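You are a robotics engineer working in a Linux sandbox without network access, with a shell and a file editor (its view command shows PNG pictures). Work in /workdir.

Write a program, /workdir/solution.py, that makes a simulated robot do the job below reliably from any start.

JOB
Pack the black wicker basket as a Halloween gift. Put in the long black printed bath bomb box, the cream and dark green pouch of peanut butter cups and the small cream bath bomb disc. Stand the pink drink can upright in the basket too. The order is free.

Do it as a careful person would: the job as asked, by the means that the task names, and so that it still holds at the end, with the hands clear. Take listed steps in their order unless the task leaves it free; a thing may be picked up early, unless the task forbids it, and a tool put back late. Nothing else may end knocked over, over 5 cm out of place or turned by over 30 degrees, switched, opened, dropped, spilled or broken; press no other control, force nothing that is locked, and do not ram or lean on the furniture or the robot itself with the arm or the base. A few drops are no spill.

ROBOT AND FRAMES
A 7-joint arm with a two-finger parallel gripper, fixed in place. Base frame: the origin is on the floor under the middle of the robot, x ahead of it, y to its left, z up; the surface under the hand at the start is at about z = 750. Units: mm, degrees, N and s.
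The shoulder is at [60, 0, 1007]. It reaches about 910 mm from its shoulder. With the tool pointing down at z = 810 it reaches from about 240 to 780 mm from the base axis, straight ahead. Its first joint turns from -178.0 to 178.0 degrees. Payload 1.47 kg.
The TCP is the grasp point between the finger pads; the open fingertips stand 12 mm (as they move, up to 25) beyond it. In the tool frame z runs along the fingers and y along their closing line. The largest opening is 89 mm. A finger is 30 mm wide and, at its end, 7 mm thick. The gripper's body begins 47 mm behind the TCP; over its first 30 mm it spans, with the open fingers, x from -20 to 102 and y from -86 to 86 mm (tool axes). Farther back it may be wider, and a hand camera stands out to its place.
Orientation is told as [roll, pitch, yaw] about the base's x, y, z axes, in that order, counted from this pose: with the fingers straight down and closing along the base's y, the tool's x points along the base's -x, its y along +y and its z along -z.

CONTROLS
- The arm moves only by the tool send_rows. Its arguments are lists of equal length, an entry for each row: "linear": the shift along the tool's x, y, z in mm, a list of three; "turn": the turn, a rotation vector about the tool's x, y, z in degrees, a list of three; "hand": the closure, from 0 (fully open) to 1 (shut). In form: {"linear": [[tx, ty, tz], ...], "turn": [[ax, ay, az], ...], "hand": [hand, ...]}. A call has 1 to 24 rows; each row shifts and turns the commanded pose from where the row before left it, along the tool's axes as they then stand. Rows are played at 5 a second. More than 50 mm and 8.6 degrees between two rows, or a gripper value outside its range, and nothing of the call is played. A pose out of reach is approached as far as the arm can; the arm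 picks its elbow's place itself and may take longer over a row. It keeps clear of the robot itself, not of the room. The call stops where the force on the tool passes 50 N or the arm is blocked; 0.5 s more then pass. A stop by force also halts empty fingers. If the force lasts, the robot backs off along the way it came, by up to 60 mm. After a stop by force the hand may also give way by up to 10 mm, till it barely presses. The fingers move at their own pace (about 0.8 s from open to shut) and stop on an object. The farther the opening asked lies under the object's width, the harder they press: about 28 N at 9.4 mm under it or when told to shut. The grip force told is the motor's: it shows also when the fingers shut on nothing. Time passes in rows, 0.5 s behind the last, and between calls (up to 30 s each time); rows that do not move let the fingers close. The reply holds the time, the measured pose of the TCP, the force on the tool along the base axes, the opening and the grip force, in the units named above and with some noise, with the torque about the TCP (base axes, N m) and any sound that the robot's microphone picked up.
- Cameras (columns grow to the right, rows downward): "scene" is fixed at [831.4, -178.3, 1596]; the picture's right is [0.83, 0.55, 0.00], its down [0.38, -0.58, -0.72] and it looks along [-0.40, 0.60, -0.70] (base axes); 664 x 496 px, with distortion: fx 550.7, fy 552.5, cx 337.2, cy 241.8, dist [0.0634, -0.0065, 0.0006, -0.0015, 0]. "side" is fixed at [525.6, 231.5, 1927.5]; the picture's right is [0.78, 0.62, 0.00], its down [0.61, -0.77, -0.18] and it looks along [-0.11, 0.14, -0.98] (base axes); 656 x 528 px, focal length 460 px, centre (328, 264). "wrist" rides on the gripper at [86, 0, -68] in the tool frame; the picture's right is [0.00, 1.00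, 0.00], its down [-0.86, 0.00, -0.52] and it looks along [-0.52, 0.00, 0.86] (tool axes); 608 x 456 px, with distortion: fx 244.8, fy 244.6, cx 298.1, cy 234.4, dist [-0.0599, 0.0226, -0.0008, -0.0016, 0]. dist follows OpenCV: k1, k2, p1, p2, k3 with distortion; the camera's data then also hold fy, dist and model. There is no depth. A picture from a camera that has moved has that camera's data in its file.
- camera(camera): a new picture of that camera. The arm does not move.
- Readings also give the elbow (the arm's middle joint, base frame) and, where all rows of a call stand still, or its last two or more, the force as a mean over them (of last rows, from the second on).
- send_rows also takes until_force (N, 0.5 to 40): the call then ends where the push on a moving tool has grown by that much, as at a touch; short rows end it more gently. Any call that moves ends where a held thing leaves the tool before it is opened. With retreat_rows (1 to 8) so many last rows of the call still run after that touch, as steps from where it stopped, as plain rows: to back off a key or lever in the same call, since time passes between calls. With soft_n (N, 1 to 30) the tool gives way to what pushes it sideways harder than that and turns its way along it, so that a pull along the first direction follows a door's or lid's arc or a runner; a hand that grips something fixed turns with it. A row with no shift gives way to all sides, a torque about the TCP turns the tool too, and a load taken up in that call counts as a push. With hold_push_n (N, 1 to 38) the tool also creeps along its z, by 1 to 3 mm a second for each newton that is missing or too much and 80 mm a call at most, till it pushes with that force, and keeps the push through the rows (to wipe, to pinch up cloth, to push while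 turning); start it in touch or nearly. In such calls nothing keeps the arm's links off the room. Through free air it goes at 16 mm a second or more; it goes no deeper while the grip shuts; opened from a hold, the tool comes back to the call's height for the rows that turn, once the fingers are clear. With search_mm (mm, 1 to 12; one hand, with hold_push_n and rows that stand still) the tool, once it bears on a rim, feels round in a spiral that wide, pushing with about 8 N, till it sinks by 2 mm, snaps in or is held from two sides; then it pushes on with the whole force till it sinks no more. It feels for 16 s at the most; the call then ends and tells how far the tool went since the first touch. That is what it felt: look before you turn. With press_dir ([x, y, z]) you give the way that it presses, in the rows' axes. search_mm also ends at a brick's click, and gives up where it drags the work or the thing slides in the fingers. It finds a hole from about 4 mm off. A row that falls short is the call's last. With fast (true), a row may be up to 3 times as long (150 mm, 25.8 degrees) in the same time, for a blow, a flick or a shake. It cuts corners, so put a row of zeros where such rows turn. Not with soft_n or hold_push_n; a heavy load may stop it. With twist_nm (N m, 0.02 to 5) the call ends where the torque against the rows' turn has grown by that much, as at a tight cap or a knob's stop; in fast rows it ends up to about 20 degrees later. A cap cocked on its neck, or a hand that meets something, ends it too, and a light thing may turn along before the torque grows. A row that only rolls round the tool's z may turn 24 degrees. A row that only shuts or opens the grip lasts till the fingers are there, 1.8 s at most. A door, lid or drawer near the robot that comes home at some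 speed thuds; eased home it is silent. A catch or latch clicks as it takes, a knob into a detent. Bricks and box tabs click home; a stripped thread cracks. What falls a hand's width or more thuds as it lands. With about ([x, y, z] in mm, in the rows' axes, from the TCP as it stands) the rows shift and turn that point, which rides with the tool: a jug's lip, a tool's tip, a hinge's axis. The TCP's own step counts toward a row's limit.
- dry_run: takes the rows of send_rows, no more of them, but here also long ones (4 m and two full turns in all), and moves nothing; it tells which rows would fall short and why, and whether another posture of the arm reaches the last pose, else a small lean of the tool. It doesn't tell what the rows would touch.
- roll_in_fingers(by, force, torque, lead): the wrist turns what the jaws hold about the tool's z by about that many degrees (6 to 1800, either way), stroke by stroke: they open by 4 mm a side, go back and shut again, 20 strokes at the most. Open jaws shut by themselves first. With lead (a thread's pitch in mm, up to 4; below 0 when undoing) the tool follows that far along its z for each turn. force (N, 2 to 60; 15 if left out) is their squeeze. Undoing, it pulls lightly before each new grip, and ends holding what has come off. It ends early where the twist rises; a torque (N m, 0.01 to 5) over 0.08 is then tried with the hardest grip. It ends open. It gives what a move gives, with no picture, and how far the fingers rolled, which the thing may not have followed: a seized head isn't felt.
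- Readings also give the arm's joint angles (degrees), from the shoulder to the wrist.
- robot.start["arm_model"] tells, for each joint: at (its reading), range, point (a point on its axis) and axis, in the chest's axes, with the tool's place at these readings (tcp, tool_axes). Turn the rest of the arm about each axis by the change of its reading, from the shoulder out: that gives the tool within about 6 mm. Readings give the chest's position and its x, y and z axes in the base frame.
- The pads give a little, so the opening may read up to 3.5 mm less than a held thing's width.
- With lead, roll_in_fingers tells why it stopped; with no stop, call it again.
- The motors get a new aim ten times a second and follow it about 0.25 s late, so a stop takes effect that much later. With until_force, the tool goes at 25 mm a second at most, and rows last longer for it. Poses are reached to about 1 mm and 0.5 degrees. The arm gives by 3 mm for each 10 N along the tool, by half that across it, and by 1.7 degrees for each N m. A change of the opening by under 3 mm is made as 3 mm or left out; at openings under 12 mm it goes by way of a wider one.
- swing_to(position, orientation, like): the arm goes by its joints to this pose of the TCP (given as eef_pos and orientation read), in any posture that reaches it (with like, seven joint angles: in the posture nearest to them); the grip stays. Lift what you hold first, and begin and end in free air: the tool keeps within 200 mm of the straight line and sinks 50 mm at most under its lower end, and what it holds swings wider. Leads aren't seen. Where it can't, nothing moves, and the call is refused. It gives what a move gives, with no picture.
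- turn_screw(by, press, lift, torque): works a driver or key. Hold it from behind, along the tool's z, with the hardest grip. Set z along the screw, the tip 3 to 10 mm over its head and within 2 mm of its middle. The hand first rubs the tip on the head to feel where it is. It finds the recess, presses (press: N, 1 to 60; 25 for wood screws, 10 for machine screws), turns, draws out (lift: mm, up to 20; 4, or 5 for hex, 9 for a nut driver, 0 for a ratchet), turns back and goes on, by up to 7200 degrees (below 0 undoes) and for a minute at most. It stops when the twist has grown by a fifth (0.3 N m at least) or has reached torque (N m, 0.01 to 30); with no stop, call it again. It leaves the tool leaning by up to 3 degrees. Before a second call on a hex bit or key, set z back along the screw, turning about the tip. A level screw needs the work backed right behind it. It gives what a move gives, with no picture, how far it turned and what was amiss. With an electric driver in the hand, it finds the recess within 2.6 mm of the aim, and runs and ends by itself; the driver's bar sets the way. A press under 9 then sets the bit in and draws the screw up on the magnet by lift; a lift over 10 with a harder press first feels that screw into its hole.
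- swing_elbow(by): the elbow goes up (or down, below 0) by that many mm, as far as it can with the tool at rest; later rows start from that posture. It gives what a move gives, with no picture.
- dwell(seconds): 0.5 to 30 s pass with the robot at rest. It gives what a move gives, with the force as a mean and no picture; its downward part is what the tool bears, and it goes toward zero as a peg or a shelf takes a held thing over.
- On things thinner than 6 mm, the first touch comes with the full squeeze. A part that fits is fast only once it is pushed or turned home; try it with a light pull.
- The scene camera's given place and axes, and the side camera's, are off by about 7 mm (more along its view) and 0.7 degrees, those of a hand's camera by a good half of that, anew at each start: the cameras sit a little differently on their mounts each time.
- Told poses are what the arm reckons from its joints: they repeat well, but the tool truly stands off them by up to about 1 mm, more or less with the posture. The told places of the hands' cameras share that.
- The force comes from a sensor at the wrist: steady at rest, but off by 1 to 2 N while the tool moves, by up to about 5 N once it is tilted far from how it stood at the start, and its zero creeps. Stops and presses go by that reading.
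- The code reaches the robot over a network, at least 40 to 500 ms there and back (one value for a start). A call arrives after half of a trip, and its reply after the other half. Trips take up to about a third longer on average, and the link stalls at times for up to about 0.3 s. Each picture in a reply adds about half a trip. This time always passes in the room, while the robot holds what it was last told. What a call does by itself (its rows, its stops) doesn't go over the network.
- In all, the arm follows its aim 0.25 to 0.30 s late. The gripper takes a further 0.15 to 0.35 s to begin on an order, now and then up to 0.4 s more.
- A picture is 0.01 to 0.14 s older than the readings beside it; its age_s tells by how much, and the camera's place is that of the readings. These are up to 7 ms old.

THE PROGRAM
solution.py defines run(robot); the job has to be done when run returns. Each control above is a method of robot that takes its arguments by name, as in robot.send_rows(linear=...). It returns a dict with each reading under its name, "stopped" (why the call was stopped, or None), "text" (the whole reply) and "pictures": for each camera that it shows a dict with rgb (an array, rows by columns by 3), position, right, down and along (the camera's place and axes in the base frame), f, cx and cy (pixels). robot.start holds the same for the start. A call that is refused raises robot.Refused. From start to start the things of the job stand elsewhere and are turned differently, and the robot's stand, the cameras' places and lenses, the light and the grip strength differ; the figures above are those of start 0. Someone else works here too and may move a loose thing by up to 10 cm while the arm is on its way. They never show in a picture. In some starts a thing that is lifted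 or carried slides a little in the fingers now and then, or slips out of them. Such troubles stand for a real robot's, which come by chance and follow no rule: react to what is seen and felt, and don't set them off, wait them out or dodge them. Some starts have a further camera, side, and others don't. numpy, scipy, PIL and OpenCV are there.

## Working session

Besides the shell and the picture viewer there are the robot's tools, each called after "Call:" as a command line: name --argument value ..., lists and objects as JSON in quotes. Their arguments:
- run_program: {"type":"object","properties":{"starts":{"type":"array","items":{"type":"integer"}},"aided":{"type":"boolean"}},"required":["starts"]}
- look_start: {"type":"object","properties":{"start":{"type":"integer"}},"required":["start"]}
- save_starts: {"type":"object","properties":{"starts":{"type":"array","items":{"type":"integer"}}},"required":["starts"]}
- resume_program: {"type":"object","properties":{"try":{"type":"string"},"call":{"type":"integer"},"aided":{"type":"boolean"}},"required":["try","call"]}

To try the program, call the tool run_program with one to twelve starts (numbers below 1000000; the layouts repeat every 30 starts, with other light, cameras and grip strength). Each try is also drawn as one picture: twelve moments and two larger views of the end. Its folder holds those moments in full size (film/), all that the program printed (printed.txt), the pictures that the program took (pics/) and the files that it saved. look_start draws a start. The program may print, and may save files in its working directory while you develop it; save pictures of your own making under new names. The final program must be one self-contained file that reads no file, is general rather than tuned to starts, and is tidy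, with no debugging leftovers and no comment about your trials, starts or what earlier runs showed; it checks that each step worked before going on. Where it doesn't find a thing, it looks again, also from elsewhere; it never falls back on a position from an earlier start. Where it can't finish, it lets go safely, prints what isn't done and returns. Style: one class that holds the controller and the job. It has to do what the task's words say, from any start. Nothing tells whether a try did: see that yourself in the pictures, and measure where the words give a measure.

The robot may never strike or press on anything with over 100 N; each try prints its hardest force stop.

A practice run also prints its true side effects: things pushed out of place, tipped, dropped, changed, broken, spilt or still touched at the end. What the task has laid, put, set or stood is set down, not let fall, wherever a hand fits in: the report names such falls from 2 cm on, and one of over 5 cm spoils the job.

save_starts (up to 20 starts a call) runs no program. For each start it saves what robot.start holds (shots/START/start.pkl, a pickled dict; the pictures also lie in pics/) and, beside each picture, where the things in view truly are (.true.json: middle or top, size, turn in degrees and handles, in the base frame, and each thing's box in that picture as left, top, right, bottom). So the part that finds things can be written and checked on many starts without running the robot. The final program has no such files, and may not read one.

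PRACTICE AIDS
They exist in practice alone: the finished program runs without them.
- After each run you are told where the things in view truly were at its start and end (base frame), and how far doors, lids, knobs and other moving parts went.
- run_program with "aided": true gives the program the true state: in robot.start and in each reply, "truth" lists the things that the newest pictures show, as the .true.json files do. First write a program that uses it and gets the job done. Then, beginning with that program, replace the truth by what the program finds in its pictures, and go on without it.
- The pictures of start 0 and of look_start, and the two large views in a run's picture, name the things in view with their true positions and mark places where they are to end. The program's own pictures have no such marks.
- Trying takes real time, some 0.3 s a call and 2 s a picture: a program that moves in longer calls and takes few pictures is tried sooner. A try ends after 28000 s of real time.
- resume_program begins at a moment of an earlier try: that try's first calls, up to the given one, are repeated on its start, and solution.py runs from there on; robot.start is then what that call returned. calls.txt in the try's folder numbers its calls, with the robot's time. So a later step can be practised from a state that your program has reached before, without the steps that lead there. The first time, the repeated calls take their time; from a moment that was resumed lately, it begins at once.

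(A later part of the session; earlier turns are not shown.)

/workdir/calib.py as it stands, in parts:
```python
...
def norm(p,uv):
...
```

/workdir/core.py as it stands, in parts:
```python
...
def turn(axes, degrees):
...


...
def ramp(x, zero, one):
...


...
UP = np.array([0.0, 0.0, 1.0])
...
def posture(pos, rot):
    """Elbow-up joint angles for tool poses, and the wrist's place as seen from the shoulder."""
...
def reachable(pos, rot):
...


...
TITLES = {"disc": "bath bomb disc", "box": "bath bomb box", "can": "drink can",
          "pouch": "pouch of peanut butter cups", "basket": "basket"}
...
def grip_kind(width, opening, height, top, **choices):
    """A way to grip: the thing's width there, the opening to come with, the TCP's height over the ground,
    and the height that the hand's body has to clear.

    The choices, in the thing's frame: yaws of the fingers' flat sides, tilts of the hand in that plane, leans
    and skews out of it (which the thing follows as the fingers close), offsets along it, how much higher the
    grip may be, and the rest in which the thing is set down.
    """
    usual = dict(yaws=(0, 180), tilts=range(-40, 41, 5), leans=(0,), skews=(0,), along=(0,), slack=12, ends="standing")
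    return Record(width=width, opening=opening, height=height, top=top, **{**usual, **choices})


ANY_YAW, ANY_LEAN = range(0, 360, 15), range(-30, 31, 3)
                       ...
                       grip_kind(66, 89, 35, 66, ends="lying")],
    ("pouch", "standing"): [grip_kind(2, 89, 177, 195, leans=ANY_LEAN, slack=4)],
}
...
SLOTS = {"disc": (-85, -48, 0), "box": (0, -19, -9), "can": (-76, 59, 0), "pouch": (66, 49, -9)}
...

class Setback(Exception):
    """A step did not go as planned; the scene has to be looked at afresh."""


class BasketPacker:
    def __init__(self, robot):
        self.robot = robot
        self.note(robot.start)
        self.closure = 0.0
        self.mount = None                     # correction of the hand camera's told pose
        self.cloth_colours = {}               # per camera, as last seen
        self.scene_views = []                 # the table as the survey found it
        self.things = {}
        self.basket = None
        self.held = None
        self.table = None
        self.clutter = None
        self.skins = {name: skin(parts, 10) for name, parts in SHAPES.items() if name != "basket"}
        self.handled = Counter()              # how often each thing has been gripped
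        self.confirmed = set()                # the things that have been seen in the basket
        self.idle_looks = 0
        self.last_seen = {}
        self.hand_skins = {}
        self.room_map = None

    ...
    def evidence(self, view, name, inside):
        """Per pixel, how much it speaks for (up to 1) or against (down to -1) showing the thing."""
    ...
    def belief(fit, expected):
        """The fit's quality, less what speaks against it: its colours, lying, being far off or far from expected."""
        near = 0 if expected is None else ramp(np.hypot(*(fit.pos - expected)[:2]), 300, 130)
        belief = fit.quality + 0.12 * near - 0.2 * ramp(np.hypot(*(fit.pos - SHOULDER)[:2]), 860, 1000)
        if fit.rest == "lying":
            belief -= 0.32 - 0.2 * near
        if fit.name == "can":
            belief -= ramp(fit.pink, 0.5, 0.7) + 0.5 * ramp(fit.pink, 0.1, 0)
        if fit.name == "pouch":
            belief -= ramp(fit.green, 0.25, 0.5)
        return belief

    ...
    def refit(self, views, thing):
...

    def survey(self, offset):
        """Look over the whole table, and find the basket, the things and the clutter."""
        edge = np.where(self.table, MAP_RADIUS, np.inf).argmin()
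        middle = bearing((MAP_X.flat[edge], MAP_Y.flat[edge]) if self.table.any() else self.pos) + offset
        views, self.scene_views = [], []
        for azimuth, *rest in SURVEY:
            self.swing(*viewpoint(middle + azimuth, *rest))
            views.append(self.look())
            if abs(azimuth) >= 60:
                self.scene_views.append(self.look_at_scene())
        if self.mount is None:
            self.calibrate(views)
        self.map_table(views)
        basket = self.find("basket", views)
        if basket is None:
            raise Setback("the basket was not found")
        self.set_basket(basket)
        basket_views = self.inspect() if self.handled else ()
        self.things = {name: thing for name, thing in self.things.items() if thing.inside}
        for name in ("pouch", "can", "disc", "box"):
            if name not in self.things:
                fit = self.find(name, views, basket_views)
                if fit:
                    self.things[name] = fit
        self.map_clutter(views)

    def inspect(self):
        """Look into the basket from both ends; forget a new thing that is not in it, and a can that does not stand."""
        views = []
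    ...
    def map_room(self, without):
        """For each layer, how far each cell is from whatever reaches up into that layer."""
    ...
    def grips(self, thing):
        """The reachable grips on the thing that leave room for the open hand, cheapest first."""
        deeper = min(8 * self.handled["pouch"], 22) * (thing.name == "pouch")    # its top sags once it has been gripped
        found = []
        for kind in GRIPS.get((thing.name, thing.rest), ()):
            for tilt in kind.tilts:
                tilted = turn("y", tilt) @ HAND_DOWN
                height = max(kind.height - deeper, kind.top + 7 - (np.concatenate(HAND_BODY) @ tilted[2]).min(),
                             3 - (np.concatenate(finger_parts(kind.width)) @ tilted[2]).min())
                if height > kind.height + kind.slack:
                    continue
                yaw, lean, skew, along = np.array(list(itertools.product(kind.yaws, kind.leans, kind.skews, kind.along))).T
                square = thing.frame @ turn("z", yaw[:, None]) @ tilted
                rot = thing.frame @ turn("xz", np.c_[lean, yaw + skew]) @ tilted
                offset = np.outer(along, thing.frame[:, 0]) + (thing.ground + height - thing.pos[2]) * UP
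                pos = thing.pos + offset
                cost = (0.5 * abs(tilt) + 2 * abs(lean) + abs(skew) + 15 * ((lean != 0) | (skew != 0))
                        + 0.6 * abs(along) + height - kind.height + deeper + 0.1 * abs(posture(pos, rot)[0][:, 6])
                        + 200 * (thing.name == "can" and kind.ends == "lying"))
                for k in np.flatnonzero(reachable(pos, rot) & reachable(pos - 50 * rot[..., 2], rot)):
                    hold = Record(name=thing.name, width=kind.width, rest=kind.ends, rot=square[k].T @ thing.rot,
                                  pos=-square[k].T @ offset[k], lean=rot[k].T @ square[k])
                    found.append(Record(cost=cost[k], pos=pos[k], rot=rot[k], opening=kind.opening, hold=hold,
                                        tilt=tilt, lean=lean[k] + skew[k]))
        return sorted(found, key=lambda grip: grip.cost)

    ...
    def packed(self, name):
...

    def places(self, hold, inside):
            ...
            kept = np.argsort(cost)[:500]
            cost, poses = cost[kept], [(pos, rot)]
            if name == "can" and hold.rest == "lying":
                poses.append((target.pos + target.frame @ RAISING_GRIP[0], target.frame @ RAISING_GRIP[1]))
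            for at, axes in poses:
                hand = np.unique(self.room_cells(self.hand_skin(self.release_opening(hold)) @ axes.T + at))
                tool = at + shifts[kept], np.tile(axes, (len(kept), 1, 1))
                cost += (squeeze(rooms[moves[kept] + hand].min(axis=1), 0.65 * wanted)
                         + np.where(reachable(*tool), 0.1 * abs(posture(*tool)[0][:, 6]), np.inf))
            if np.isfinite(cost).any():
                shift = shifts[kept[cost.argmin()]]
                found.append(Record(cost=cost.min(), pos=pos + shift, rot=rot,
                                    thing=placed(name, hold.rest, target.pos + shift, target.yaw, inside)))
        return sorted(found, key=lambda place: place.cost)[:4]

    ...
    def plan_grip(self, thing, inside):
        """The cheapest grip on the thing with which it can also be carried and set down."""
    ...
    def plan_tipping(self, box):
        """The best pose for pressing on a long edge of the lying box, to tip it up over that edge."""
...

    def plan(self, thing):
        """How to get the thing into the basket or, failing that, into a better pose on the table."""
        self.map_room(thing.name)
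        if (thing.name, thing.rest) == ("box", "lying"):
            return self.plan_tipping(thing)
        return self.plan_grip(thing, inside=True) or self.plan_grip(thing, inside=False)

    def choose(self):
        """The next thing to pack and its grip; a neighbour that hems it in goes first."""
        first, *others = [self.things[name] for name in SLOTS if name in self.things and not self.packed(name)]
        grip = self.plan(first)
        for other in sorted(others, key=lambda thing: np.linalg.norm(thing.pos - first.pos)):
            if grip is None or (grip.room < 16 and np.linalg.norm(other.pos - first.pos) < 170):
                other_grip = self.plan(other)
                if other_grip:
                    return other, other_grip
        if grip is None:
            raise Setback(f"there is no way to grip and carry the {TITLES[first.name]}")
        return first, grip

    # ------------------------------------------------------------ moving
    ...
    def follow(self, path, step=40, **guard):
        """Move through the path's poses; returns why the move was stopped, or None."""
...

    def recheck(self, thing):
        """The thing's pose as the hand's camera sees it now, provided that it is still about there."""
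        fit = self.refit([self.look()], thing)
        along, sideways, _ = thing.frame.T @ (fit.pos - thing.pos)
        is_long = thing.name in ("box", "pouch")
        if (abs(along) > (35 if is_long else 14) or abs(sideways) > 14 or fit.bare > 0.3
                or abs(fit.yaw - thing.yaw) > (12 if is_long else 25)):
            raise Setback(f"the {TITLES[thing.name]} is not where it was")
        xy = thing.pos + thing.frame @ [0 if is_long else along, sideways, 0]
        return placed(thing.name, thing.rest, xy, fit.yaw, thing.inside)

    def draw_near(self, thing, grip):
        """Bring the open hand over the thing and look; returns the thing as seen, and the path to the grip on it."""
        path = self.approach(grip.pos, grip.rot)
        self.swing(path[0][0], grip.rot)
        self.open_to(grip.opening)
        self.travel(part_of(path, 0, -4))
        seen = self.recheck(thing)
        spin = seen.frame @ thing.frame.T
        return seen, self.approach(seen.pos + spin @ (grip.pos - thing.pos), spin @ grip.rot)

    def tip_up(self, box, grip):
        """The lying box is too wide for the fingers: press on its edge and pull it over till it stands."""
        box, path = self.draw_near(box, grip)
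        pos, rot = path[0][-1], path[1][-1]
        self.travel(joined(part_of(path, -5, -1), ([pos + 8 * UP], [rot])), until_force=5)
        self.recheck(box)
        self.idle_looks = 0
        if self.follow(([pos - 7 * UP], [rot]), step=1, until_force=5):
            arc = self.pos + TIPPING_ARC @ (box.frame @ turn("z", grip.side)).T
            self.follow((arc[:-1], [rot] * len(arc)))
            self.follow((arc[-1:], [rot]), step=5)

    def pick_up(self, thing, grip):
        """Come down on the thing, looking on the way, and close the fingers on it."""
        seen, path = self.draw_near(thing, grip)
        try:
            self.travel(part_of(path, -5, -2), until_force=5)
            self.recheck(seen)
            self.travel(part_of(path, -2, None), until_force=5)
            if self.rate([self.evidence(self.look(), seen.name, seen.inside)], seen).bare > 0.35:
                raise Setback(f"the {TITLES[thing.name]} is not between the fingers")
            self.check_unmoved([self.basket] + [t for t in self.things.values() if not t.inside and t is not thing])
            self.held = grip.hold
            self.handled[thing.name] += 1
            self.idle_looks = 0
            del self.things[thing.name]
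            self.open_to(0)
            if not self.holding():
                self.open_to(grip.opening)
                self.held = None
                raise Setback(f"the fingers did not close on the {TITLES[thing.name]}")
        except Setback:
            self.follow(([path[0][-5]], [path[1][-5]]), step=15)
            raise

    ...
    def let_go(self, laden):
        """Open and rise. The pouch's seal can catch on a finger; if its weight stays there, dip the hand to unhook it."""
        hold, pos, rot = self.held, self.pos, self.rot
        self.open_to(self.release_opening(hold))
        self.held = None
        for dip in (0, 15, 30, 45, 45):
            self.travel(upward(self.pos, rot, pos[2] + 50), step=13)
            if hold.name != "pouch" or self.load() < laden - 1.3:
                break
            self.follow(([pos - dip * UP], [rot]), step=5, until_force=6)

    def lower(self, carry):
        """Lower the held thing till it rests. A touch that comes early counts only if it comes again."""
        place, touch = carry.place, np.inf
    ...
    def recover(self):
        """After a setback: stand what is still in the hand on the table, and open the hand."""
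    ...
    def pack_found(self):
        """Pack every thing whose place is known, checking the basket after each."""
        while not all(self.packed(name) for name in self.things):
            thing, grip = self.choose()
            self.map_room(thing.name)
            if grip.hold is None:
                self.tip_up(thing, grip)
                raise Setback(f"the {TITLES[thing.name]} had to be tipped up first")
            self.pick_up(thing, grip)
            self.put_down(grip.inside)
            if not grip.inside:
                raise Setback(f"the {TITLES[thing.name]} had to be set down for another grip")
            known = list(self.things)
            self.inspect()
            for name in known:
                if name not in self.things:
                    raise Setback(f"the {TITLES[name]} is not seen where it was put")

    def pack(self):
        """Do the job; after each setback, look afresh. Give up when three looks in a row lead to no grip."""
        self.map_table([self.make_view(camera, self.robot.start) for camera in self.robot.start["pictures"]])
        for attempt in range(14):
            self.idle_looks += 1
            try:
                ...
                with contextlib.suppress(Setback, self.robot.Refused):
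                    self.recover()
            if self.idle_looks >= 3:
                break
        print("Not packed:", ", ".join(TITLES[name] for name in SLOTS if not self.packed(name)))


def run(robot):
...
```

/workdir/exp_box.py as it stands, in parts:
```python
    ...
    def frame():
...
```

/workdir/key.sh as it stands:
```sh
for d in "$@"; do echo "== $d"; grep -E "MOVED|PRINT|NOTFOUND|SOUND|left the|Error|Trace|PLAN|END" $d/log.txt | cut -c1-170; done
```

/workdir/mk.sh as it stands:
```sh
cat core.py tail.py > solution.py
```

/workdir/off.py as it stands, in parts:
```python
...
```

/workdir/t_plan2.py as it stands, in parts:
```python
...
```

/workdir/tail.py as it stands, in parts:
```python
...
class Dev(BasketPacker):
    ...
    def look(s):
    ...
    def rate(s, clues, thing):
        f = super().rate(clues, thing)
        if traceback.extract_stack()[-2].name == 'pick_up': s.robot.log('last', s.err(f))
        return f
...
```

```bash
cd /workdir; cp core.py core_v4.py; python - <<'EOF'
s=open('core.py').read()
def rep(a,b,n=1):
    global s
    assert s.count(a)==n,(a,s.count(a)); s=s.replace(a,b)
# 1 pouch grips
rep('''    and skews out of it (which the thing follows as the fingers close), offsets along it, how much higher the
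    grip may be, and the rest in which the thing is set down.
    """
    usual = dict(yaws=(0, 180), tilts=range(-40, 41, 5), leans=(0,), skews=(0,), along=(0,), slack=12, ends="standing")
''','''    and skews out of it and an offset aside (which the thing follows as the fingers close), offsets along it,
    how much higher the grip may be, and the rest in which the thing is set down.
    """
    usual = dict(yaws=(0, 180), tilts=range(-40, 41, 5), leans=(0,), skews=(0,), aside=0, along=(0,), slack=12,
                 ends="standing")
''')
rep('''[grip_kind(2, 89, 177, 195, leans=ANY_LEAN, slack=4)],''','''[grip_kind(2, 89, 177, 195, leans=ANY_LEAN, slack=4),
                            grip_kind(2, 89, 177, 195, leans=ANY_LEAN, skews=(-25, -18, -10, 10, 18, 25), aside=5,
                                      tilts=range(-45, 46, 5), slack=8)],''')
rep('''                rot = thing.frame @ turn("xz", np.c_[lean, yaw + skew]) @ tilted
''','''                rot = thing.frame @ turn("zx", np.c_[yaw + skew, lean]) @ tilted
''')
rep('''                pos = thing.pos + offset
                cost = (0.5 * abs(tilt) + 2 * abs(lean) + abs(skew) + 15 * ((lean != 0) | (skew != 0))
                        + 0.6 * abs(along) + height - kind.height + deeper + 0.1 * abs(posture(pos, rot)[0][:, 6])
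                        + 200 * (thing.name == "can" and kind.ends == "lying"))
''','''                pos = thing.pos + offset + kind.aside * thing.frame[:, 1]
                cost = (0.5 * abs(tilt) + 2 * abs(lean) + abs(skew) + 15 * ((lean != 0) | (skew != 0))
                        + 0.6 * abs(along) + height - kind.height + deeper + wrist_cost(pos, rot))
                if thing.name == "pouch":     # a hand that leans over its front can catch the seal on the far pad
                    cost += 5 * np.maximum(lean, 0)
                elif thing.name == "can" and kind.ends == "lying":
                    cost += 200
''')
rep('''np.where(reachable(*tool), 0.1 * abs(posture(*tool)[0][:, 6]), np.inf))''','''np.where(reachable(*tool), wrist_cost(*tool), np.inf))''')
rep('''class Setback(Exception):
    """A step did not go as planned; the scene has to be looked at afresh."""
''','''def wrist_cost(pos, rot):
    """The cost of having the last joint far round."""
    roll = abs(posture(pos, rot)[0][..., 6])
    return 0.1 * roll + 1.5 * np.maximum(roll - 140, 0)


class Setback(Exception):
    """A step did not go as planned; the scene has to be looked at afresh."""


class Snag(Exception):
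    """A thing hangs on the open fingers; moving on would drop it."""
''')
rep('''                break
            self.follow(([pos - dip * UP], [rot]), step=5, until_force=6)
''','''                return
            self.follow(([pos - dip * UP], [rot]), step=5, until_force=6)
        raise Snag("the pouch has been set down, but its seal is caught on a finger")
''')
# 2 close checks
rep('''    def recheck(self, thing):
        """The thing's pose as the hand's camera sees it now, provided that it is still about there."""
        fit = self.refit([self.look()], thing)
''','''    def bare_share(self, view, thing):
        """How much of the thing's outline shows the cloth instead of it."""
        return self.rate([self.evidence(view, thing.name, thing.inside)], thing).bare

    def recheck(self, view, thing):
        """The thing's pose as the view shows it, provided that it is still about where it was."""
        fit = self.refit([view], thing)
''')
rep('seen = self.recheck(thing)','seen = self.recheck(self.look(), thing)')
rep('self.recheck(box)','self.recheck(self.look(), box)')
rep('''            self.recheck(seen)
''','''            view = self.look()
            if self.bare_share(view, seen) > 0.12:
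                self.recheck(view, seen)
''')
rep('''            if self.rate([self.evidence(self.look(), seen.name, seen.inside)], seen).bare > 0.35:
''','''            if self.bare_share(self.look(), seen) > (0.55 if thing.name == "disc" else 0.35):    # shade tans the disc
''')
# 3 lying can
rep('''            belief -= ramp(fit.pink, 0.5, 0.7) + 0.5 * ramp(fit.pink, 0.1, 0)
''','''            belief -= ramp(fit.pink - 0.13 * (fit.rest == "lying"), 0.5, 0.7) + 0.5 * ramp(fit.pink, 0.1, 0)
''')
# 4 order
rep('''        """The next thing to pack and its grip; a neighbour that hems it in goes first."""
        first, *others = [self.things[name] for name in SLOTS if name in self.things and not self.packed(name)]
        grip = self.plan(first)
        for other in sorted(others, key=lambda thing: np.linalg.norm(thing.pos - first.pos)):
            if grip is None or (grip.room < 16 and np.linalg.norm(other.pos - first.pos) < 170):
                other_grip = self.plan(other)
                if other_grip:
                    return other, other_grip
        if grip is None:
            raise Setback(f"there is no way to grip and carry the {TITLES[first.name]}")
        return first, grip
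''','''        """The next thing to move and its grip.

        The tall box and pouch keep the hand from setting lower things down beside them, so they wait their turn.
        If one of them hems in the thing whose turn it is, it is moved aside on the table; the can is simply packed.
        """
        waiting = [name for name in SLOTS if not self.packed(name)]
        for name in waiting:
            if name in self.things:
                break
            if self.missed[name] < 3:
                raise Setback(f"the {TITLES[name]} was not found")
        first, *others = [self.things[name] for name in waiting if name in self.things]
        grip = self.plan(first)
        for other in sorted(others, key=lambda thing: np.linalg.norm(thing.pos - first.pos)):
            is_can, gap = other.name == "can", np.linalg.norm(other.pos - first.pos)
            if (gap < 260 if grip is None else gap < 170 and grip.room < (16 if is_can else 6)):
                other_grip = self.plan(other, pack=is_can)
                if other_grip:
                    return other, other_grip
        if grip:
            return first, grip
        for other in others if self.idle_looks >= 3 else ():
            other_grip = self.plan(other)
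            if other_grip:
                return other, other_grip
        raise Setback(f"there is no way to grip and carry the {TITLES[first.name]}")
''')
rep('''    def plan(self, thing):
        """How to get the thing into the basket or, failing that, into a better pose on the table."""
        self.map_room(thing.name)
        if (thing.name, thing.rest) == ("box", "lying"):
            return self.plan_tipping(thing)
        return self.plan_grip(thing, inside=True) or self.plan_grip(thing, inside=False)
''','''    def plan(self, thing, pack=True):
        """How to get the thing into the basket or, failing that, into a better pose on the table."""
        self.map_room(thing.name)
        if (thing.name, thing.rest) == ("box", "lying"):
            return self.plan_tipping(thing)
        grip = self.plan_grip(thing, inside=True) if pack else None
        if grip is None and self.shifted[thing.name] < 3:
            return self.plan_grip(thing, inside=False)
        return grip
''')
rep('''        self.confirmed = set() ''','''        self.shifted = Counter()              # how often it has been carried to another spot on the table
        self.missed = Counter()               # how many surveys have not found it
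        self.confirmed = set() ''')
rep('''                if fit:
                    self.things[name] = fit
''','''                if fit:
                    self.things[name] = fit
                else:
                    self.missed[name] += 1
''')
rep('''            if not grip.inside:
                raise Setback(f"the {TITLES[thing.name]} had to be set down for another grip")
''','''            if not grip.inside:
                self.shifted[thing.name] += 1
                raise Setback(f"the {TITLES[thing.name]} had to be moved on the table first")
''')
rep('''                    self.recover()
            if self.idle_looks >= 3:
''','''                    self.recover()
            except Snag as snag:
                print(f"Not done: {snag}.")
                return
            if self.idle_looks >= 3:
''')
open('core.py','w').write(s)
t=open('tail.py').read()
t=t.replace("traceback.extract_stack()[-2].name == 'pick_up'","traceback.extract_stack()[-2].name == 'bare_share'")
open('tail.py','w').write(t)
EOF
ls runs | head -100 | tr '\n' ' '; ls cache; cat t_find.py; cat sets.py
```

```text
003_start0 004_start1 004_start11 004_start12 004_start13 004_start15 004_start2 004_start21 004_start29 004_start3 004_start5 004_start8 004_start9 005_start1 005_start14 005_start20 006_start1 006_start20 007_start0 007_start1 007_start15 007_start3 008_start15 008_start2 008_start25 008_start3 009_start10 009_start11 009_start4 009_start5 009_start6 009_start7 009_start8 009_start9 010_start10 010_start2 010_start25 010_start6 011_start12 011_start13 011_start14 011_start16 011_start17 011_start18 011_start19 011_start20 012_start12 013_start13 013_start2 013_start25 013_start8 014_start10 015_start8 016_start10 017_start10 018_start10 019_start10 020_start10 021_start10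 022_start10 023_start10 024_start8 025_start8 026_start8 027_start8 028_start8 029_start9 030_start9 031_start9 032_start9 033_start10 033_start11 033_start12 033_start14 033_start20 033_start4 033_start6 033_start9 034_start6 035_start6 036_start6 037_start12 038_start6 039_start1 039_start13 039_start17 039_start36 039_start6 039_start8 040_start1 040_start12 040_start17 040_start18 040_start6 041_start1 041_start10 041_start12 041_start16 041_start17 041_start18 008_start15.pkl
008_start2.pkl
008_start25.pkl
008_start3.pkl
009_start10.pkl
009_start11.pkl
009_start4.pkl
009_start5.pkl
009_start6.pkl
009_start7.pkl
009_start8.pkl
009_start9.pkl
from sets import *
for i,b,V,T in sets():
    b.map_table(V); out='%d '%i
    for n in ['basket','pouch','can','disc','box']:
        F=b.search(V,n,False); t=T[NAMES[n]]; c=np.array(t['centre']); B=lambda f:b.belief(f,None); F.sort(key=lambda f:-B(f)); f=F[0]
        far=[x for x in F if np.linalg.norm(x.pos[:2]-c[:2])>100]; alt=[x for x in F if x.rest!='standing' and np.linalg.norm(x.pos[:2]-c[:2])<=100]
        out+='|%s e%.0f %.2f f%.2f a%.2f '%(n,np.linalg.norm(f.pos[:2]-c[:2]),B(f),B(far[0]) if far else -9,B(alt[0]) if alt else -9)
        if n=='basket': b.basket=f
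    print(out,flush=True)
from off import *
def sets():
    for d in sorted(glob.glob('runs/004_start*')):
        i=startno(d); log=pickle.load(open(d+'/log.pkl','rb'))[0]; P=[loadpic(f) for f in sorted(glob.glob(d+'/pics/*wrist.png'))][1:]
        r=Fake(); r.start=log[0][1]; b=BasketPacker(r); V=[]; b.mount=pickle.load(open('calib.pkl','rb'))[d]
        for (tag,a,_),p in list(zip(log,P))[:8]:
            b.note(a); r.camera=lambda camera:{'pictures':{'wrist':p}}; V.append(b.look())
        yield i,b,V,truth(i)
    b,M=load('runs/007_start3'); b.mount=M[-1]['mount']
    for k in (34,42): yield 3,b,[view(b,m) for m in M[k:k+8]],M[k+7]['truth']
```

```bash
cd /workdir; python - <<'EOF'
s=open('core.py').read()
def rep(a,b,n=1):
    global s
    assert s.count(a)==n,(a,s.count(a)); s=s.replace(a,b)
rep('''                    self.things[name] = fit
                else:
                    self.missed[name] += 1
''','''                    self.things[name] = fit
                self.missed[name] = 0 if fit else self.missed[name] + 1
''')
rep("how many surveys have not found it","how many surveys in a row have not found it")
rep("            if self.idle_looks >= 3:\n                break","            if self.idle_looks >= 4:\n                break")
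rep("Give up when three looks","Give up when four looks")
open('core.py','w').write(s)
EOF
(timeout 550 python t_plan2.py runs/033_start6 runs/033_start4 runs/033_start10 runs/033_start20 runs/033_start9 runs/033_start12 2>&1 | cut -c1-260) & (timeout 550 python t_find.py 2>&1 | cut -c1-200); wait
```

```text
6 | disc c14 r62 t-5 l0 41:26,151:26,231:25,241:170 2s | box c32 r96 t10 l0 193:299 1s | can c58 r82 t20 l0 43:101,183:24,193:185 7s | pouch c100 r98 t45 l25 43:194,253:221 2s
4 | disc c19 r51 t-5 l0 41:26,161:25,201:25,241:185 3s | box c39 r98 t25 l0 43:65,193:323 1s | can c57 r38 t20 l0 43:26,73:26,193:196 9s | pouch c66 r98 t30 l-10 43:114,63:12,163:12,253:202 1s
10 | disc c65 r41 t-15 l0 41:180,151:81,161:25,241:164 2s | box c38 r26 t0 l0 191:185,241:125 2s | can c55 r28 t15 l0 43:220,193:214 7s | pouch c74 r98 t40 l10 43:161,203:75,233:24,253:163 1s
20 | can c50 r26 t15 l0 141:25,241:200 13s | disc c259 r2 t-10 l0 101:18,151:156,221:16,241:273 7s | box c92 r65 t5 l-21 43:46,133:11,193:269 2s | pouch c87 r98 t40 l10 43:113,253:242 2s
9 | disc c19 r23 t-5 l0 91:23,201:11,241:162 3s | box c79 r98 t0 l-15 43:134,53:24,73:24,163:24,193:197 2s | can c49 r21 t20 l0 43:52,53:25,193:216 7s | pouch c26 r98 t0 l0 43:133,193:25,203:25,253:188 1s
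12 | disc c36 r20 t-15 l0 241:159 3s | box c50 r81 t20 l0 191:105,241:256 1s | can c70 r29 t20 l0 101:23,121:23,241:208 7s | pouch c28 r98 t15 l0 138:10,161:11,184:12,207:14,230:15,253:195 1s
1 |basket e2 0.73 f-9.00 a-9.00 |pouch e3 0.52 f0.14 a-0.43 |can e1 0.69 f-0.04 a-9.00 |disc e1 0.65 f0.08 a-9.00 |box e3 0.56 f0.09 a-0.42 
11 |basket e3 0.82 f-9.00 a-9.00 |pouch e2 0.62 f0.07 a-0.31 |can e0 0.46 f-0.13 a-9.00 |disc e1 0.88 f0.01 a-0.08 |box e1 0.72 f0.03 a-0.33 
12 |basket e2 0.80 f-9.00 a-9.00 |pouch e3 0.63 f0.12 a-9.00 |can e1 0.70 f-0.14 a-9.00 |disc e2 0.84 f0.05 a-9.00 |box e2 0.68 f-0.02 a-0.33 
13 |basket e2 0.73 f-9.00 a-9.00 |pouch e4 0.63 f0.12 a-0.14 |can e3 0.69 f-0.13 a-9.00 |disc e2 0.70 f-0.00 a-0.01 |box e1 0.71 f-0.06 a-0.31 
15 |basket e1 0.79 f-9.00 a-9.00 |pouch e4 0.59 f0.22 a-9.00 |can e4 0.53 f-0.19 a-9.00 |disc e1 0.73 f0.02 a-0.10 |box e2 0.73 f0.06 a-0.15 
2 |basket e2 0.79 f-9.00 a-9.00 |pouch e3 0.67 f0.12 a-9.00 |can e2 0.70 f-0.10 a-9.00 |disc e2 0.77 f-0.02 a-0.16 |box e0 0.79 f-0.06 a-0.09 
21 |basket e1 0.82 f-9.00 a-9.00 |pouch e3 0.66 f0.21 a-9.00 |can e1 0.56 f-0.07 a-9.00 |disc e1 0.67 f0.04 a-9.00 |box e2 0.70 f-0.06 a-0.23 
29 |basket e0 0.66 f-9.00 a-9.00 |pouch e3 0.67 f0.23 a-9.00 |can e3 0.52 f-0.14 a-0.13 |disc e1 0.59 f0.12 a-0.12 |box e2 0.64 f0.06 a-0.28 
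3 |basket e3 0.73 f-9.00 a-9.00 |pouch e5 0.71 f0.21 a-9.00 |can e1 0.69 f-0.14 a-9.00 |disc e2 0.85 f-0.00 a-0.08 |box e3 0.76 f0.04 a-0.29 
5 |basket e3 0.75 f-9.00 a-9.00 |pouch e4 0.71 f0.17 a-0.42 |can e7 0.43 f-0.13 a-9.00 |disc e1 0.68 f0.13 a-9.00 |box e4 0.77 f-0.08 a-0.32 
8 |basket e2 0.75 f-9.00 a-9.00 |pouch e4 0.59 f0.18 a-0.47 |can e3 0.61 f-0.12 a-9.00 |disc e1 0.65 f0.05 a-9.00 |box e1 0.61 f0.08 a-0.35 
9 |basket e3 0.78 f-9.00 a-9.00 |pouch e1 0.62 f0.26 a-0.41 |can e3 0.59 f-0.14 a-9.00 |disc e2 0.66 f0.17 a-9.00 |box e5 0.70 f0.05 a-0.10 
3 |basket e1 0.65 f-9.00 a-9.00 |pouch e6 0.56 f0.16 a-0.44 |can e531 -0.14 f-0.14 a-9.00 |disc e457 0.00 f0.00 a-9.00 |box e708 0.06 f0.06 a-9.00 
3 |basket e1 0.62 f-9.00 a-9.00 |pouch e5 0.55 f0.21 a-9.00 |can e531 -0.18 f-0.18 a-9.00 |disc e723 0.07 f0.07 a-9.00 |box e730 0.08 f0.08 a-9.00 
```

```bash
cd /workdir; sh mk.sh; python -c "import solution"
```

```text
(no output)
```

Call:
run_program --starts '[4,6,20,1,21,22,23,24]' --aided true

```text
start 4: the program ran to its end; ended at 268 s after 119 calls; force stops 0; side effects: none; picture: runs/043_start4/film.png
truly, at the start (base frame, mm): black bath bomb box middle [678.0, 507.0, 804.0], turned 47.0 degrees; boo basket middle [414.0, 244.0, 846.0], turned 135.0 degrees; pouch of peanut butter cups middle [818.0, 149.0, 847.0], turned 75.0 degrees; drink can middle [349.0, 580.0, 807.0], turned -73.0 degrees; basket top [414.0, 244.0, 756.0], turned 135.0 degrees; bath bomb disc middle [174.0, 468.0, 773.0], turned -77.0 degrees
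truly, at the end (base frame, mm): black bath bomb box middle [397.0, 229.0, 810.0], turned 126.0 degrees; boo basket middle [414.0, 244.0, 846.0], turned 135.0 degrees; pouch of peanut butter cups middle [486.0, 236.0, 851.0]; drink can middle [408.0, 330.0, 813.0], turned -88.0 degrees; basket top [414.0, 244.0, 756.0], turned 135.0 degrees; bath bomb disc middle [323.0, 259.0, 779.0], turned -44.0 degrees; bath bomb box flap middle [322.0, 331.0, 809.0], turned to 0.0 degrees (shut 0.0, open 150.0)
truly, parts that move: ink pad lid turns from 0 (shut) to 180 (open) degrees: 180 at the start, 180 to 180 on the way, 180 at the end; bath bomb box flap turns from 0 (shut) to 150 (open) degrees: 0 at the start, 0 to 0 on the way, 0 at the end
The basket is packed.

start 6: the program ran to its end; ended at 266 s after 119 calls; force stops 0; side effects: none; picture: runs/043_start6/film.png
truly, at the start (base frame, mm): black bath bomb box middle [617.0, 472.0, 804.0], turned -102.0 degrees; boo basket middle [414.0, 244.0, 846.0], turned 135.0 degrees; pouch of peanut butter cups middle [838.0, 41.0, 847.0], turned -78.0 degrees; drink can middle [395.0, 635.0, 807.0], turned -143.0 degrees; basket top [414.0, 244.0, 756.0], turned 135.0 degrees; bath bomb disc middle [146.0, 426.0, 773.0], turned -178.0 degrees
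truly, at the end (base frame, mm): black bath bomb box middle [399.0, 235.0, 810.0], turned -54.0 degrees; boo basket middle [414.0, 244.0, 846.0], turned 135.0 degrees; pouch of peanut butter cups middle [483.0, 251.0, 851.0]; drink can middle [408.0, 329.0, 813.0], turned -173.0 degrees; basket top [414.0, 244.0, 756.0], turned 135.0 degrees; bath bomb disc middle [323.0, 257.0, 779.0], turned 137.0 degrees; bath bomb box flap middle [474.0, 133.0, 809.0], turned to 0.0 degrees (shut 0.0, open 150.0)
truly, parts that move: bath bomb box flap turns from 0 (shut) to 150 (open) degrees: 0 at the start, 0 to 0 on the way, 0 at the end; ink pad lid turns from 0 (shut) to 180 (open) degrees: 180 at the start, 180 to 180 on the way, 180 at the end; pumpkin lamp button slides from 0 (shut) to 2 (open) mm: -0 at the start, -0 to -0 on the way, -0 at the end
The basket is packed.

start 20: the program ran to its end; ended at 429 s after 190 calls; force stops 0; side effects: none; picture: runs/043_start20/film.png
truly, at the start (base frame, mm): black bath bomb box middle [730.0, 435.0, 804.0], turned 107.0 degrees; boo basket middle [484.0, 244.0, 846.0], turned 135.0 degrees; pouch of peanut butter cups middle [845.0, 55.0, 847.0], turned -56.0 degrees; drink can middle [316.0, 480.0, 807.0], turned -24.0 degrees; basket top [484.0, 244.0, 756.0], turned 135.0 degrees; bath bomb disc middle [210.0, 575.0, 773.0], turned 126.0 degrees
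truly, at the end (base frame, mm): black bath bomb box middle [474.0, 229.0, 810.0], turned -54.0 degrees; boo basket middle [484.0, 244.0, 846.0], turned 135.0 degrees; pouch of peanut butter cups middle [567.0, 244.0, 851.0]; drink can middle [480.0, 327.0, 813.0], turned 10.0 degrees; basket top [484.0, 244.0, 756.0], turned 135.0 degrees; bath bomb disc middle [389.0, 263.0, 779.0], turned -15.0 degrees; bath bomb box flap middle [549.0, 126.0, 809.0], turned to 0.0 degrees (shut 0.0, open 150.0)
truly, parts that move: ink pad lid turns from 0 (shut) to 180 (open) degrees: 180 at the start, 180 to 180 on the way, 180 at the end; bath bomb box flap turns from 0 (shut) to 150 (open) degrees: 0 at the start, 0 to 0 on the way, 0 at the end; kitchen scale tare button slides from 0 (shut) to 2 (open) mm: -0 at the start, -0 to -0 on the way, -0 at the end; pumpkin lamp button slides from 0 (shut) to 2 (open) mm: -0 at the start, -0 to -0 on the way, -0 at the end
Setback: the drink can is not where it was.
Setback: stopped in row 5: the held thing left the tool; the commanded pose is now the mea
The basket is packed.

start 1: the program ran to its end; ended at 381 s after 162 calls; force stops 0; side effects: none; picture: runs/043_start1/film.png
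truly, at the start (base frame, mm): black bath bomb box middle [706.0, -207.0, 804.0], turned 104.0 degrees; boo basket middle [465.0, -170.0, 846.0], turned 90.0 degrees; pouch of peanut butter cups middle [616.0, -646.0, 847.0], turned 56.0 degrees; drink can middle [716.0, 159.0, 807.0], turned -104.0 degrees; basket top [465.0, -170.0, 756.0], turned 90.0 degrees; bath bomb disc middle [582.0, 158.0, 773.0], turned -148.0 degrees
truly, at the end (base frame, mm): black bath bomb box middle [445.0, -171.0, 810.0], turned 81.0 degrees; boo basket middle [465.0, -170.0, 846.0], turned 90.0 degrees; pouch of peanut butter cups middle [547.0, -257.0, 842.0]; drink can middle [523.0, -109.0, 813.0], turned -117.0 degrees; basket top [465.0, -170.0, 756.0], turned 90.0 degrees; bath bomb disc middle [412.0, -97.0, 779.0], turned -106.0 degrees; bath bomb box flap middle [465.0, -46.0, 809.0], turned to 0.0 degrees (shut 0.0, open 150.0)
truly, parts that move: bath bomb box flap turns from 0 (shut) to 150 (open) degrees: 0 at the start, 0 to 0 on the way, 0 at the end; ink pad lid turns from 0 (shut) to 180 (open) degrees: 180 at the start, 180 to 180 on the way, 180 at the end; pumpkin lamp button slides from 0 (shut) to 2 (open) mm: -0 at the start, -0 to -0 on the way, -0 at the end
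Setback: stopped in row 6: the held thing left the tool; the commanded pose is now the mea
The basket is packed.

start 21: the program ran to its end; ended at 301 s after 122 calls; force stops 0; side effects: none; picture: runs/043_start21/film.png
truly, at the start (base frame, mm): black bath bomb box middle [628.0, -604.0, 804.0], turned -179.0 degrees; boo basket middle [350.0, -449.0, 846.0], turned 45.0 degrees; pouch of peanut butter cups middle [211.0, -751.0, 847.0], turned 53.0 degrees; drink can middle [641.0, -365.0, 807.0], turned -158.0 degrees; basket top [350.0, -449.0, 756.0], turned 45.0 degrees; bath bomb disc middle [566.0, -144.0, 773.0], turned 177.0 degrees
truly, at the end (base frame, mm): black bath bomb box middle [345.0, -428.0, 810.0], turned 36.0 degrees; boo basket middle [350.0, -449.0, 846.0], turned 45.0 degrees; pouch of peanut butter cups middle [339.0, -527.0, 845.0]; drink can middle [437.0, -443.0, 813.0], turned -113.0 degrees; basket top [350.0, -449.0, 756.0], turned 45.0 degrees; bath bomb disc middle [366.0, -341.0, 779.0], turned 134.0 degrees; bath bomb box flap middle [447.0, -353.0, 809.0], turned to 0.0 degrees (shut 0.0, open 150.0)
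truly, parts that move: bath bomb box flap turns from 0 (shut) to 150 (open) degrees: 0 at the start, 0 to 0 on the way, 0 at the end; ink pad lid turns from 0 (shut) to 180 (open) degrees: 180 at the start, 180 to 180 on the way, 180 at the end
The basket is packed.

start 22: the program ran to its end; ended at 261 s after 121 calls; force stops 0; side effects: none; picture: runs/043_start22/film.png
truly, at the start (base frame, mm): black bath bomb box middle [832.0, -59.0, 804.0], turned 135.0 degrees; boo basket middle [415.0, -120.0, 846.0], turned 90.0 degrees; pouch of peanut butter cups middle [512.0, -436.0, 847.0], turned 87.0 degrees; drink can middle [743.0, 125.0, 807.0], turned -53.0 degrees; basket top [415.0, -120.0, 756.0], turned 90.0 degrees; bath bomb disc middle [352.0, 228.0, 773.0], turned 119.0 degrees
truly, at the end (base frame, mm): black bath bomb box middle [394.0, -133.0, 810.0], turned 81.0 degrees; boo basket middle [415.0, -120.0, 846.0], turned 90.0 degrees; pouch of peanut butter cups middle [459.0, -180.0, 851.0]; drink can middle [474.0, -42.0, 813.0], turned -63.0 degrees; basket top [415.0, -120.0, 756.0], turned 90.0 degrees; bath bomb disc middle [363.0, -46.0, 779.0], turned 91.0 degrees; bath bomb box flap middle [414.0, -8.0, 809.0], turned to 0.0 degrees (shut 0.0, open 150.0)
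truly, parts that move: bath bomb box flap turns from 0 (shut) to 150 (open) degrees: 0 at the start, 0 to 0 on the way, 0 at the end; ink pad lid turns from 0 (shut) to 180 (open) degrees: 180 at the start, 180 to 180 on the way, 180 at the end
The basket is packed.

start 23: the program ran to its end; ended at 279 s after 121 calls; force stops 0; side effects: none; picture: runs/043_start23/film.png
truly, at the start (base frame, mm): black bath bomb box middle [609.0, 571.0, 804.0], turned 37.0 degrees; boo basket middle [449.0, 279.0, 846.0], turned 135.0 degrees; pouch of peanut butter cups middle [810.0, 62.0, 847.0], turned -10.0 degrees; drink can middle [281.0, 544.0, 807.0], turned 129.0 degrees; basket top [449.0, 279.0, 756.0], turned 135.0 degrees; bath bomb disc middle [96.0, 649.0, 773.0], turned -28.0 degrees
truly, at the end (base frame, mm): black bath bomb box middle [437.0, 265.0, 810.0], turned 126.0 degrees; boo basket middle [449.0, 279.0, 846.0], turned 135.0 degrees; pouch of peanut butter cups middle [518.0, 277.0, 851.0]; drink can middle [443.0, 369.0, 813.0], turned 115.0 degrees; basket top [449.0, 279.0, 756.0], turned 135.0 degrees; bath bomb disc middle [345.0, 291.0, 779.0], turned 45.0 degrees; bath bomb box flap middle [363.0, 368.0, 809.0], turned to 0.0 degrees (shut 0.0, open 150.0)
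truly, parts that move: ink pad lid turns from 0 (shut) to 180 (open) degrees: 180 at the start, 180 to 180 on the way, 180 at the end; bath bomb box flap turns from 0 (shut) to 150 (open) degrees: 0 at the start, 0 to 0 on the way, 0 at the end; pumpkin lamp button slides from 0 (shut) to 2 (open) mm: -0 at the start, -0 to -0 on the way, -0 at the end
The basket is packed.

start 24: the program ran to its end; ended at 273 s after 120 calls; force stops 0; side effects: none; picture: runs/043_start24/film.png
truly, at the start (base frame, mm): black bath bomb box middle [646.0, 460.0, 804.0], turned 178.0 degrees; boo basket middle [414.0, 244.0, 846.0], turned 135.0 degrees; pouch of peanut butter cups middle [760.0, 51.0, 847.0], turned -74.0 degrees; drink can middle [95.0, 544.0, 807.0], turned -67.0 degrees; basket top [414.0, 244.0, 756.0], turned 135.0 degrees; bath bomb disc middle [276.0, 585.0, 773.0], turned -17.0 degrees
truly, at the end (base frame, mm): black bath bomb box middle [405.0, 223.0, 810.0], turned -54.0 degrees; boo basket middle [414.0, 244.0, 846.0], turned 135.0 degrees; pouch of peanut butter cups middle [503.0, 232.0, 851.0]; drink can middle [412.0, 329.0, 813.0], turned -127.0 degrees; basket top [414.0, 244.0, 756.0], turned 135.0 degrees; bath bomb disc middle [310.0, 259.0, 779.0], turned 45.0 degrees; bath bomb box flap middle [481.0, 122.0, 809.0], turned to -0.0 degrees (shut 0.0, open 150.0)
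truly, parts that move: bath bomb box flap turns from 0 (shut) to 150 (open) degrees: 0 at the start, 0 to 0 on the way, -0 at the end; ink pad lid turns from 0 (shut) to 180 (open) degrees: 180 at the start, 180 to 180 on the way, 180 at the end; kitchen scale tare button slides from 0 (shut) to 2 (open) mm: -0 at the start, -0 to -0 on the way, -0 at the end
The basket is packed.
```

```bash
cd /workdir; sh key.sh runs/043_start1 runs/043_start20 runs/043_start21; for s in 4 6 22 23 24; do grep -E "PLAN.*pouch|after|MOVED|END" runs/043_start$s/log.txt | cut -c1-170; done
```

```text
== runs/043_start1
[22 36s] PLAN uv [-73. -52.] disc standing in s tilt -5 lean 0 w 50 room 24.0 cost 9 19 j [ 15.  30.   0. 109.   7.  43.  68.] 7s
[46 113s] PLAN uv [  0. -19.] box standing in s tilt 0 lean 0 w 36 room 22.0 cost 6 31 j [-18.  50.  -0.  66.   0.  64.  58.] 2s
[71 169s] PLAN uv [-60.   58.9] can standing in s tilt 15 lean 0 w 66 room 59.0 cost 8 35 j [13. 38.  0. 91.  1. 36. -2.] 5s
[96 232s] PLAN uv [66. 49.] pouch standing in s tilt 40 lean 10 w 2 room 98.0 cost 100 122 j [-45.  63.  -0.  45. -42.  39.  79.] 1s
[108 258s] STOP send_rows  row 6: the held thing left the tool [569.9, -522.2, 968.0] [0.1, -0.5, -0.1] open 0.0
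[108 258s] PRINT Setback: stopped in row 6: the held thing left the tool; the commanded pose is now the measured one.
[137 310s] PLAN uv [66. 49.] pouch standing in s tilt 25 lean 12 w 2 room 98.0 cost 62 83 j [-49.  61.  -0.  41. -16.  55.  48.] 3s
[162 380s] PRINT The basket is packed.
[162 380s] END real 814
== runs/043_start20
[22 31s] PLAN uv [-59.1  53.3] can standing in s tilt 20 lean 0 w 66 room 20.0 cost 17 43 j [ 65.  17.   0. 122. -29.  31.  74.] 18s
[25 66s] MOVED drink can [316.0, 480.0, 807.0] -24.0 -> [298.0, 449.0, 807.0] -22.0 0 tcp [285.0, 469.9, 929.4]
[26 66s] MOVED drink can [298.0, 449.0, 807.0] -22.0 -> [287.0, 429.0, 807.0] -21.0 0 tcp [285.0, 469.9, 929.4]
[26 66s] PRINT Setback: the drink can is not where it was.
[50 99s] PLAN uv [-61.9  56.1] can standing in s tilt 35 lean 0 w 66 room 23.0 cost 39 64 j [ 73.  10.   0. 132. -54.  41. 114.] 16s
[74 177s] PLAN uv [-82.2 -50.8] disc standing in s tilt 0 lean 0 w 50 room 2.0 cost 13 341 j [  75.   37.    0.   97.    0.   46. -135.] 7s
[99 242s] PLAN uv [  2.8 -16.2] box standing in s tilt 0 lean -21 w 36 room 68.0 cost 64 156 j [ 34.  67.   0.  42.  -8.  51. -69.] 9s
[125 305s] PLAN uv [66. 49.] pouch standing in s tilt 35 lean 10 w 2 room 98.0 cost 49 71 j [ 11.  60.   0.  42. -32.  59.  65.] 1s
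[137 326s] STOP send_rows  row 5: the held thing left the tool [809.8, 54.3, 1047.2] [-1.6, 0.1, 0.3] open 0.0
[137 326s] PRINT Setback: stopped in row 5: the held thing left the tool; the commanded pose is now the measured one.
[166 369s] PLAN uv [66. 49.] pouch standing in s tilt 40 lean 0 w 2 room 98.0 cost 38 60 j [ 13.  58.   0.  46. -40.  62.  78.] 1s
[190 429s] PRINT The basket is packed.
[190 429s] END real 914
== runs/043_start21
[22 33s] PLAN uv [-87.8 -62.2] disc standing in s tilt -10 lean 0 w 16 room 53.0 cost 6 23 j [-15.  31.  -0. 104.  -2.  54.  -9.] 3s
[47 107s] PLAN uv [-14.1 -16.2] box standing in s tilt 25 lean -18 w 36 room 48.0 cost 70 116 j [-48.  70.  -0.  41.  12.  40. -60.] 4s
[72 169s] PLAN uv [-61.9  61.8] can standing in s tilt 20 lean 0 w 66 room 31.0 cost 19 56 j [-27.  48.  -0.  71. -23.  59.  90.] 9s
[96 235s] PLAN uv [66. 49.] pouch standing in s tilt 25 lean 0 w 2 room 98.0 cost 18 36 j [-74.  54.  -0.  50. -21.  61.  55.] 1s
[122 300s] PRINT The basket is packed.
[122 300s] END real 701
[95 213s] PLAN uv [63.2 51.8] pouch standing in s tilt 30 lean -10 w 2 room 98.0 cost 47 67 j [  4.  59.   0.  41.  29.  69. -72.] 1s
[114 256s] after tcp [493.3 235.7 977.8] open 88.7 gf 0 j [   2.    8.   14.  109.   29.   72. -112.] | at [486.0, 236.0, 851.0] tilt None [0.1, -1.0, 1.1]
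[119 268s] END real 614
[94 204s] PLAN uv [63.2 51.8] pouch standing in s tilt 40 lean 25 w 2 room 98.0 cost 69 90 j [ 11.  58.   0.  47. -40.  59.  75.] 1s
[114 254s] after tcp [495.7 236.7 978.3] open 88.7 gf 0 j [  -7.   12.   20.  108.   36.   76. -118.] | at [483.0, 251.0, 851.0] tilt None [-0.4, 0.2, 0.2]
[119 266s] END real 661
[96 208s] PLAN uv [62. 53.] pouch standing in s tilt 0 lean 0 w 2 room 98.0 cost 5 20 j [-44.  33.  -0.  78.  -0.  69.  47.] 1s
[116 253s] after tcp [ 467.3 -180.   973.4] open 88.9 gf 0 j [-26.  -5.   2. 121.   1.  64.  65.] | at [459.0, -180.0, 851.0] tilt None [0.2, -0.9, -0.6]
[121 261s] END real 637
[95 219s] PLAN uv [63.2 51.8] pouch standing in s tilt 15 lean 0 w 2 room 98.0 cost 9 27 j [ 6. 53.  0. 49. -3. 63. 12.] 1s
[116 267s] after tcp [528.8 270.8 971.8] open 88.8 gf 0 j [  2.  15.  24. 100.  10.  67. -95.] | at [518.0, 277.0, 851.0] tilt None [0.3, -0.4, -0.9]
[121 279s] END real 643
[96 220s] PLAN uv [68.8 51.8] pouch standing in s tilt 15 lean 0 w 2 room 98.0 cost 15 37 j [  9.  50.   0.  52. -15.  75.  80.] 1s
[115 264s] after tcp [495.8 229.4 975.6] open 88.8 gf 0 j [ 30.   5.   5. 110. -16.  67. 103.] | at [503.0, 232.0, 851.0] tilt None [-0.1, 0.1, -0.1]
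[120 272s] END real 646
```

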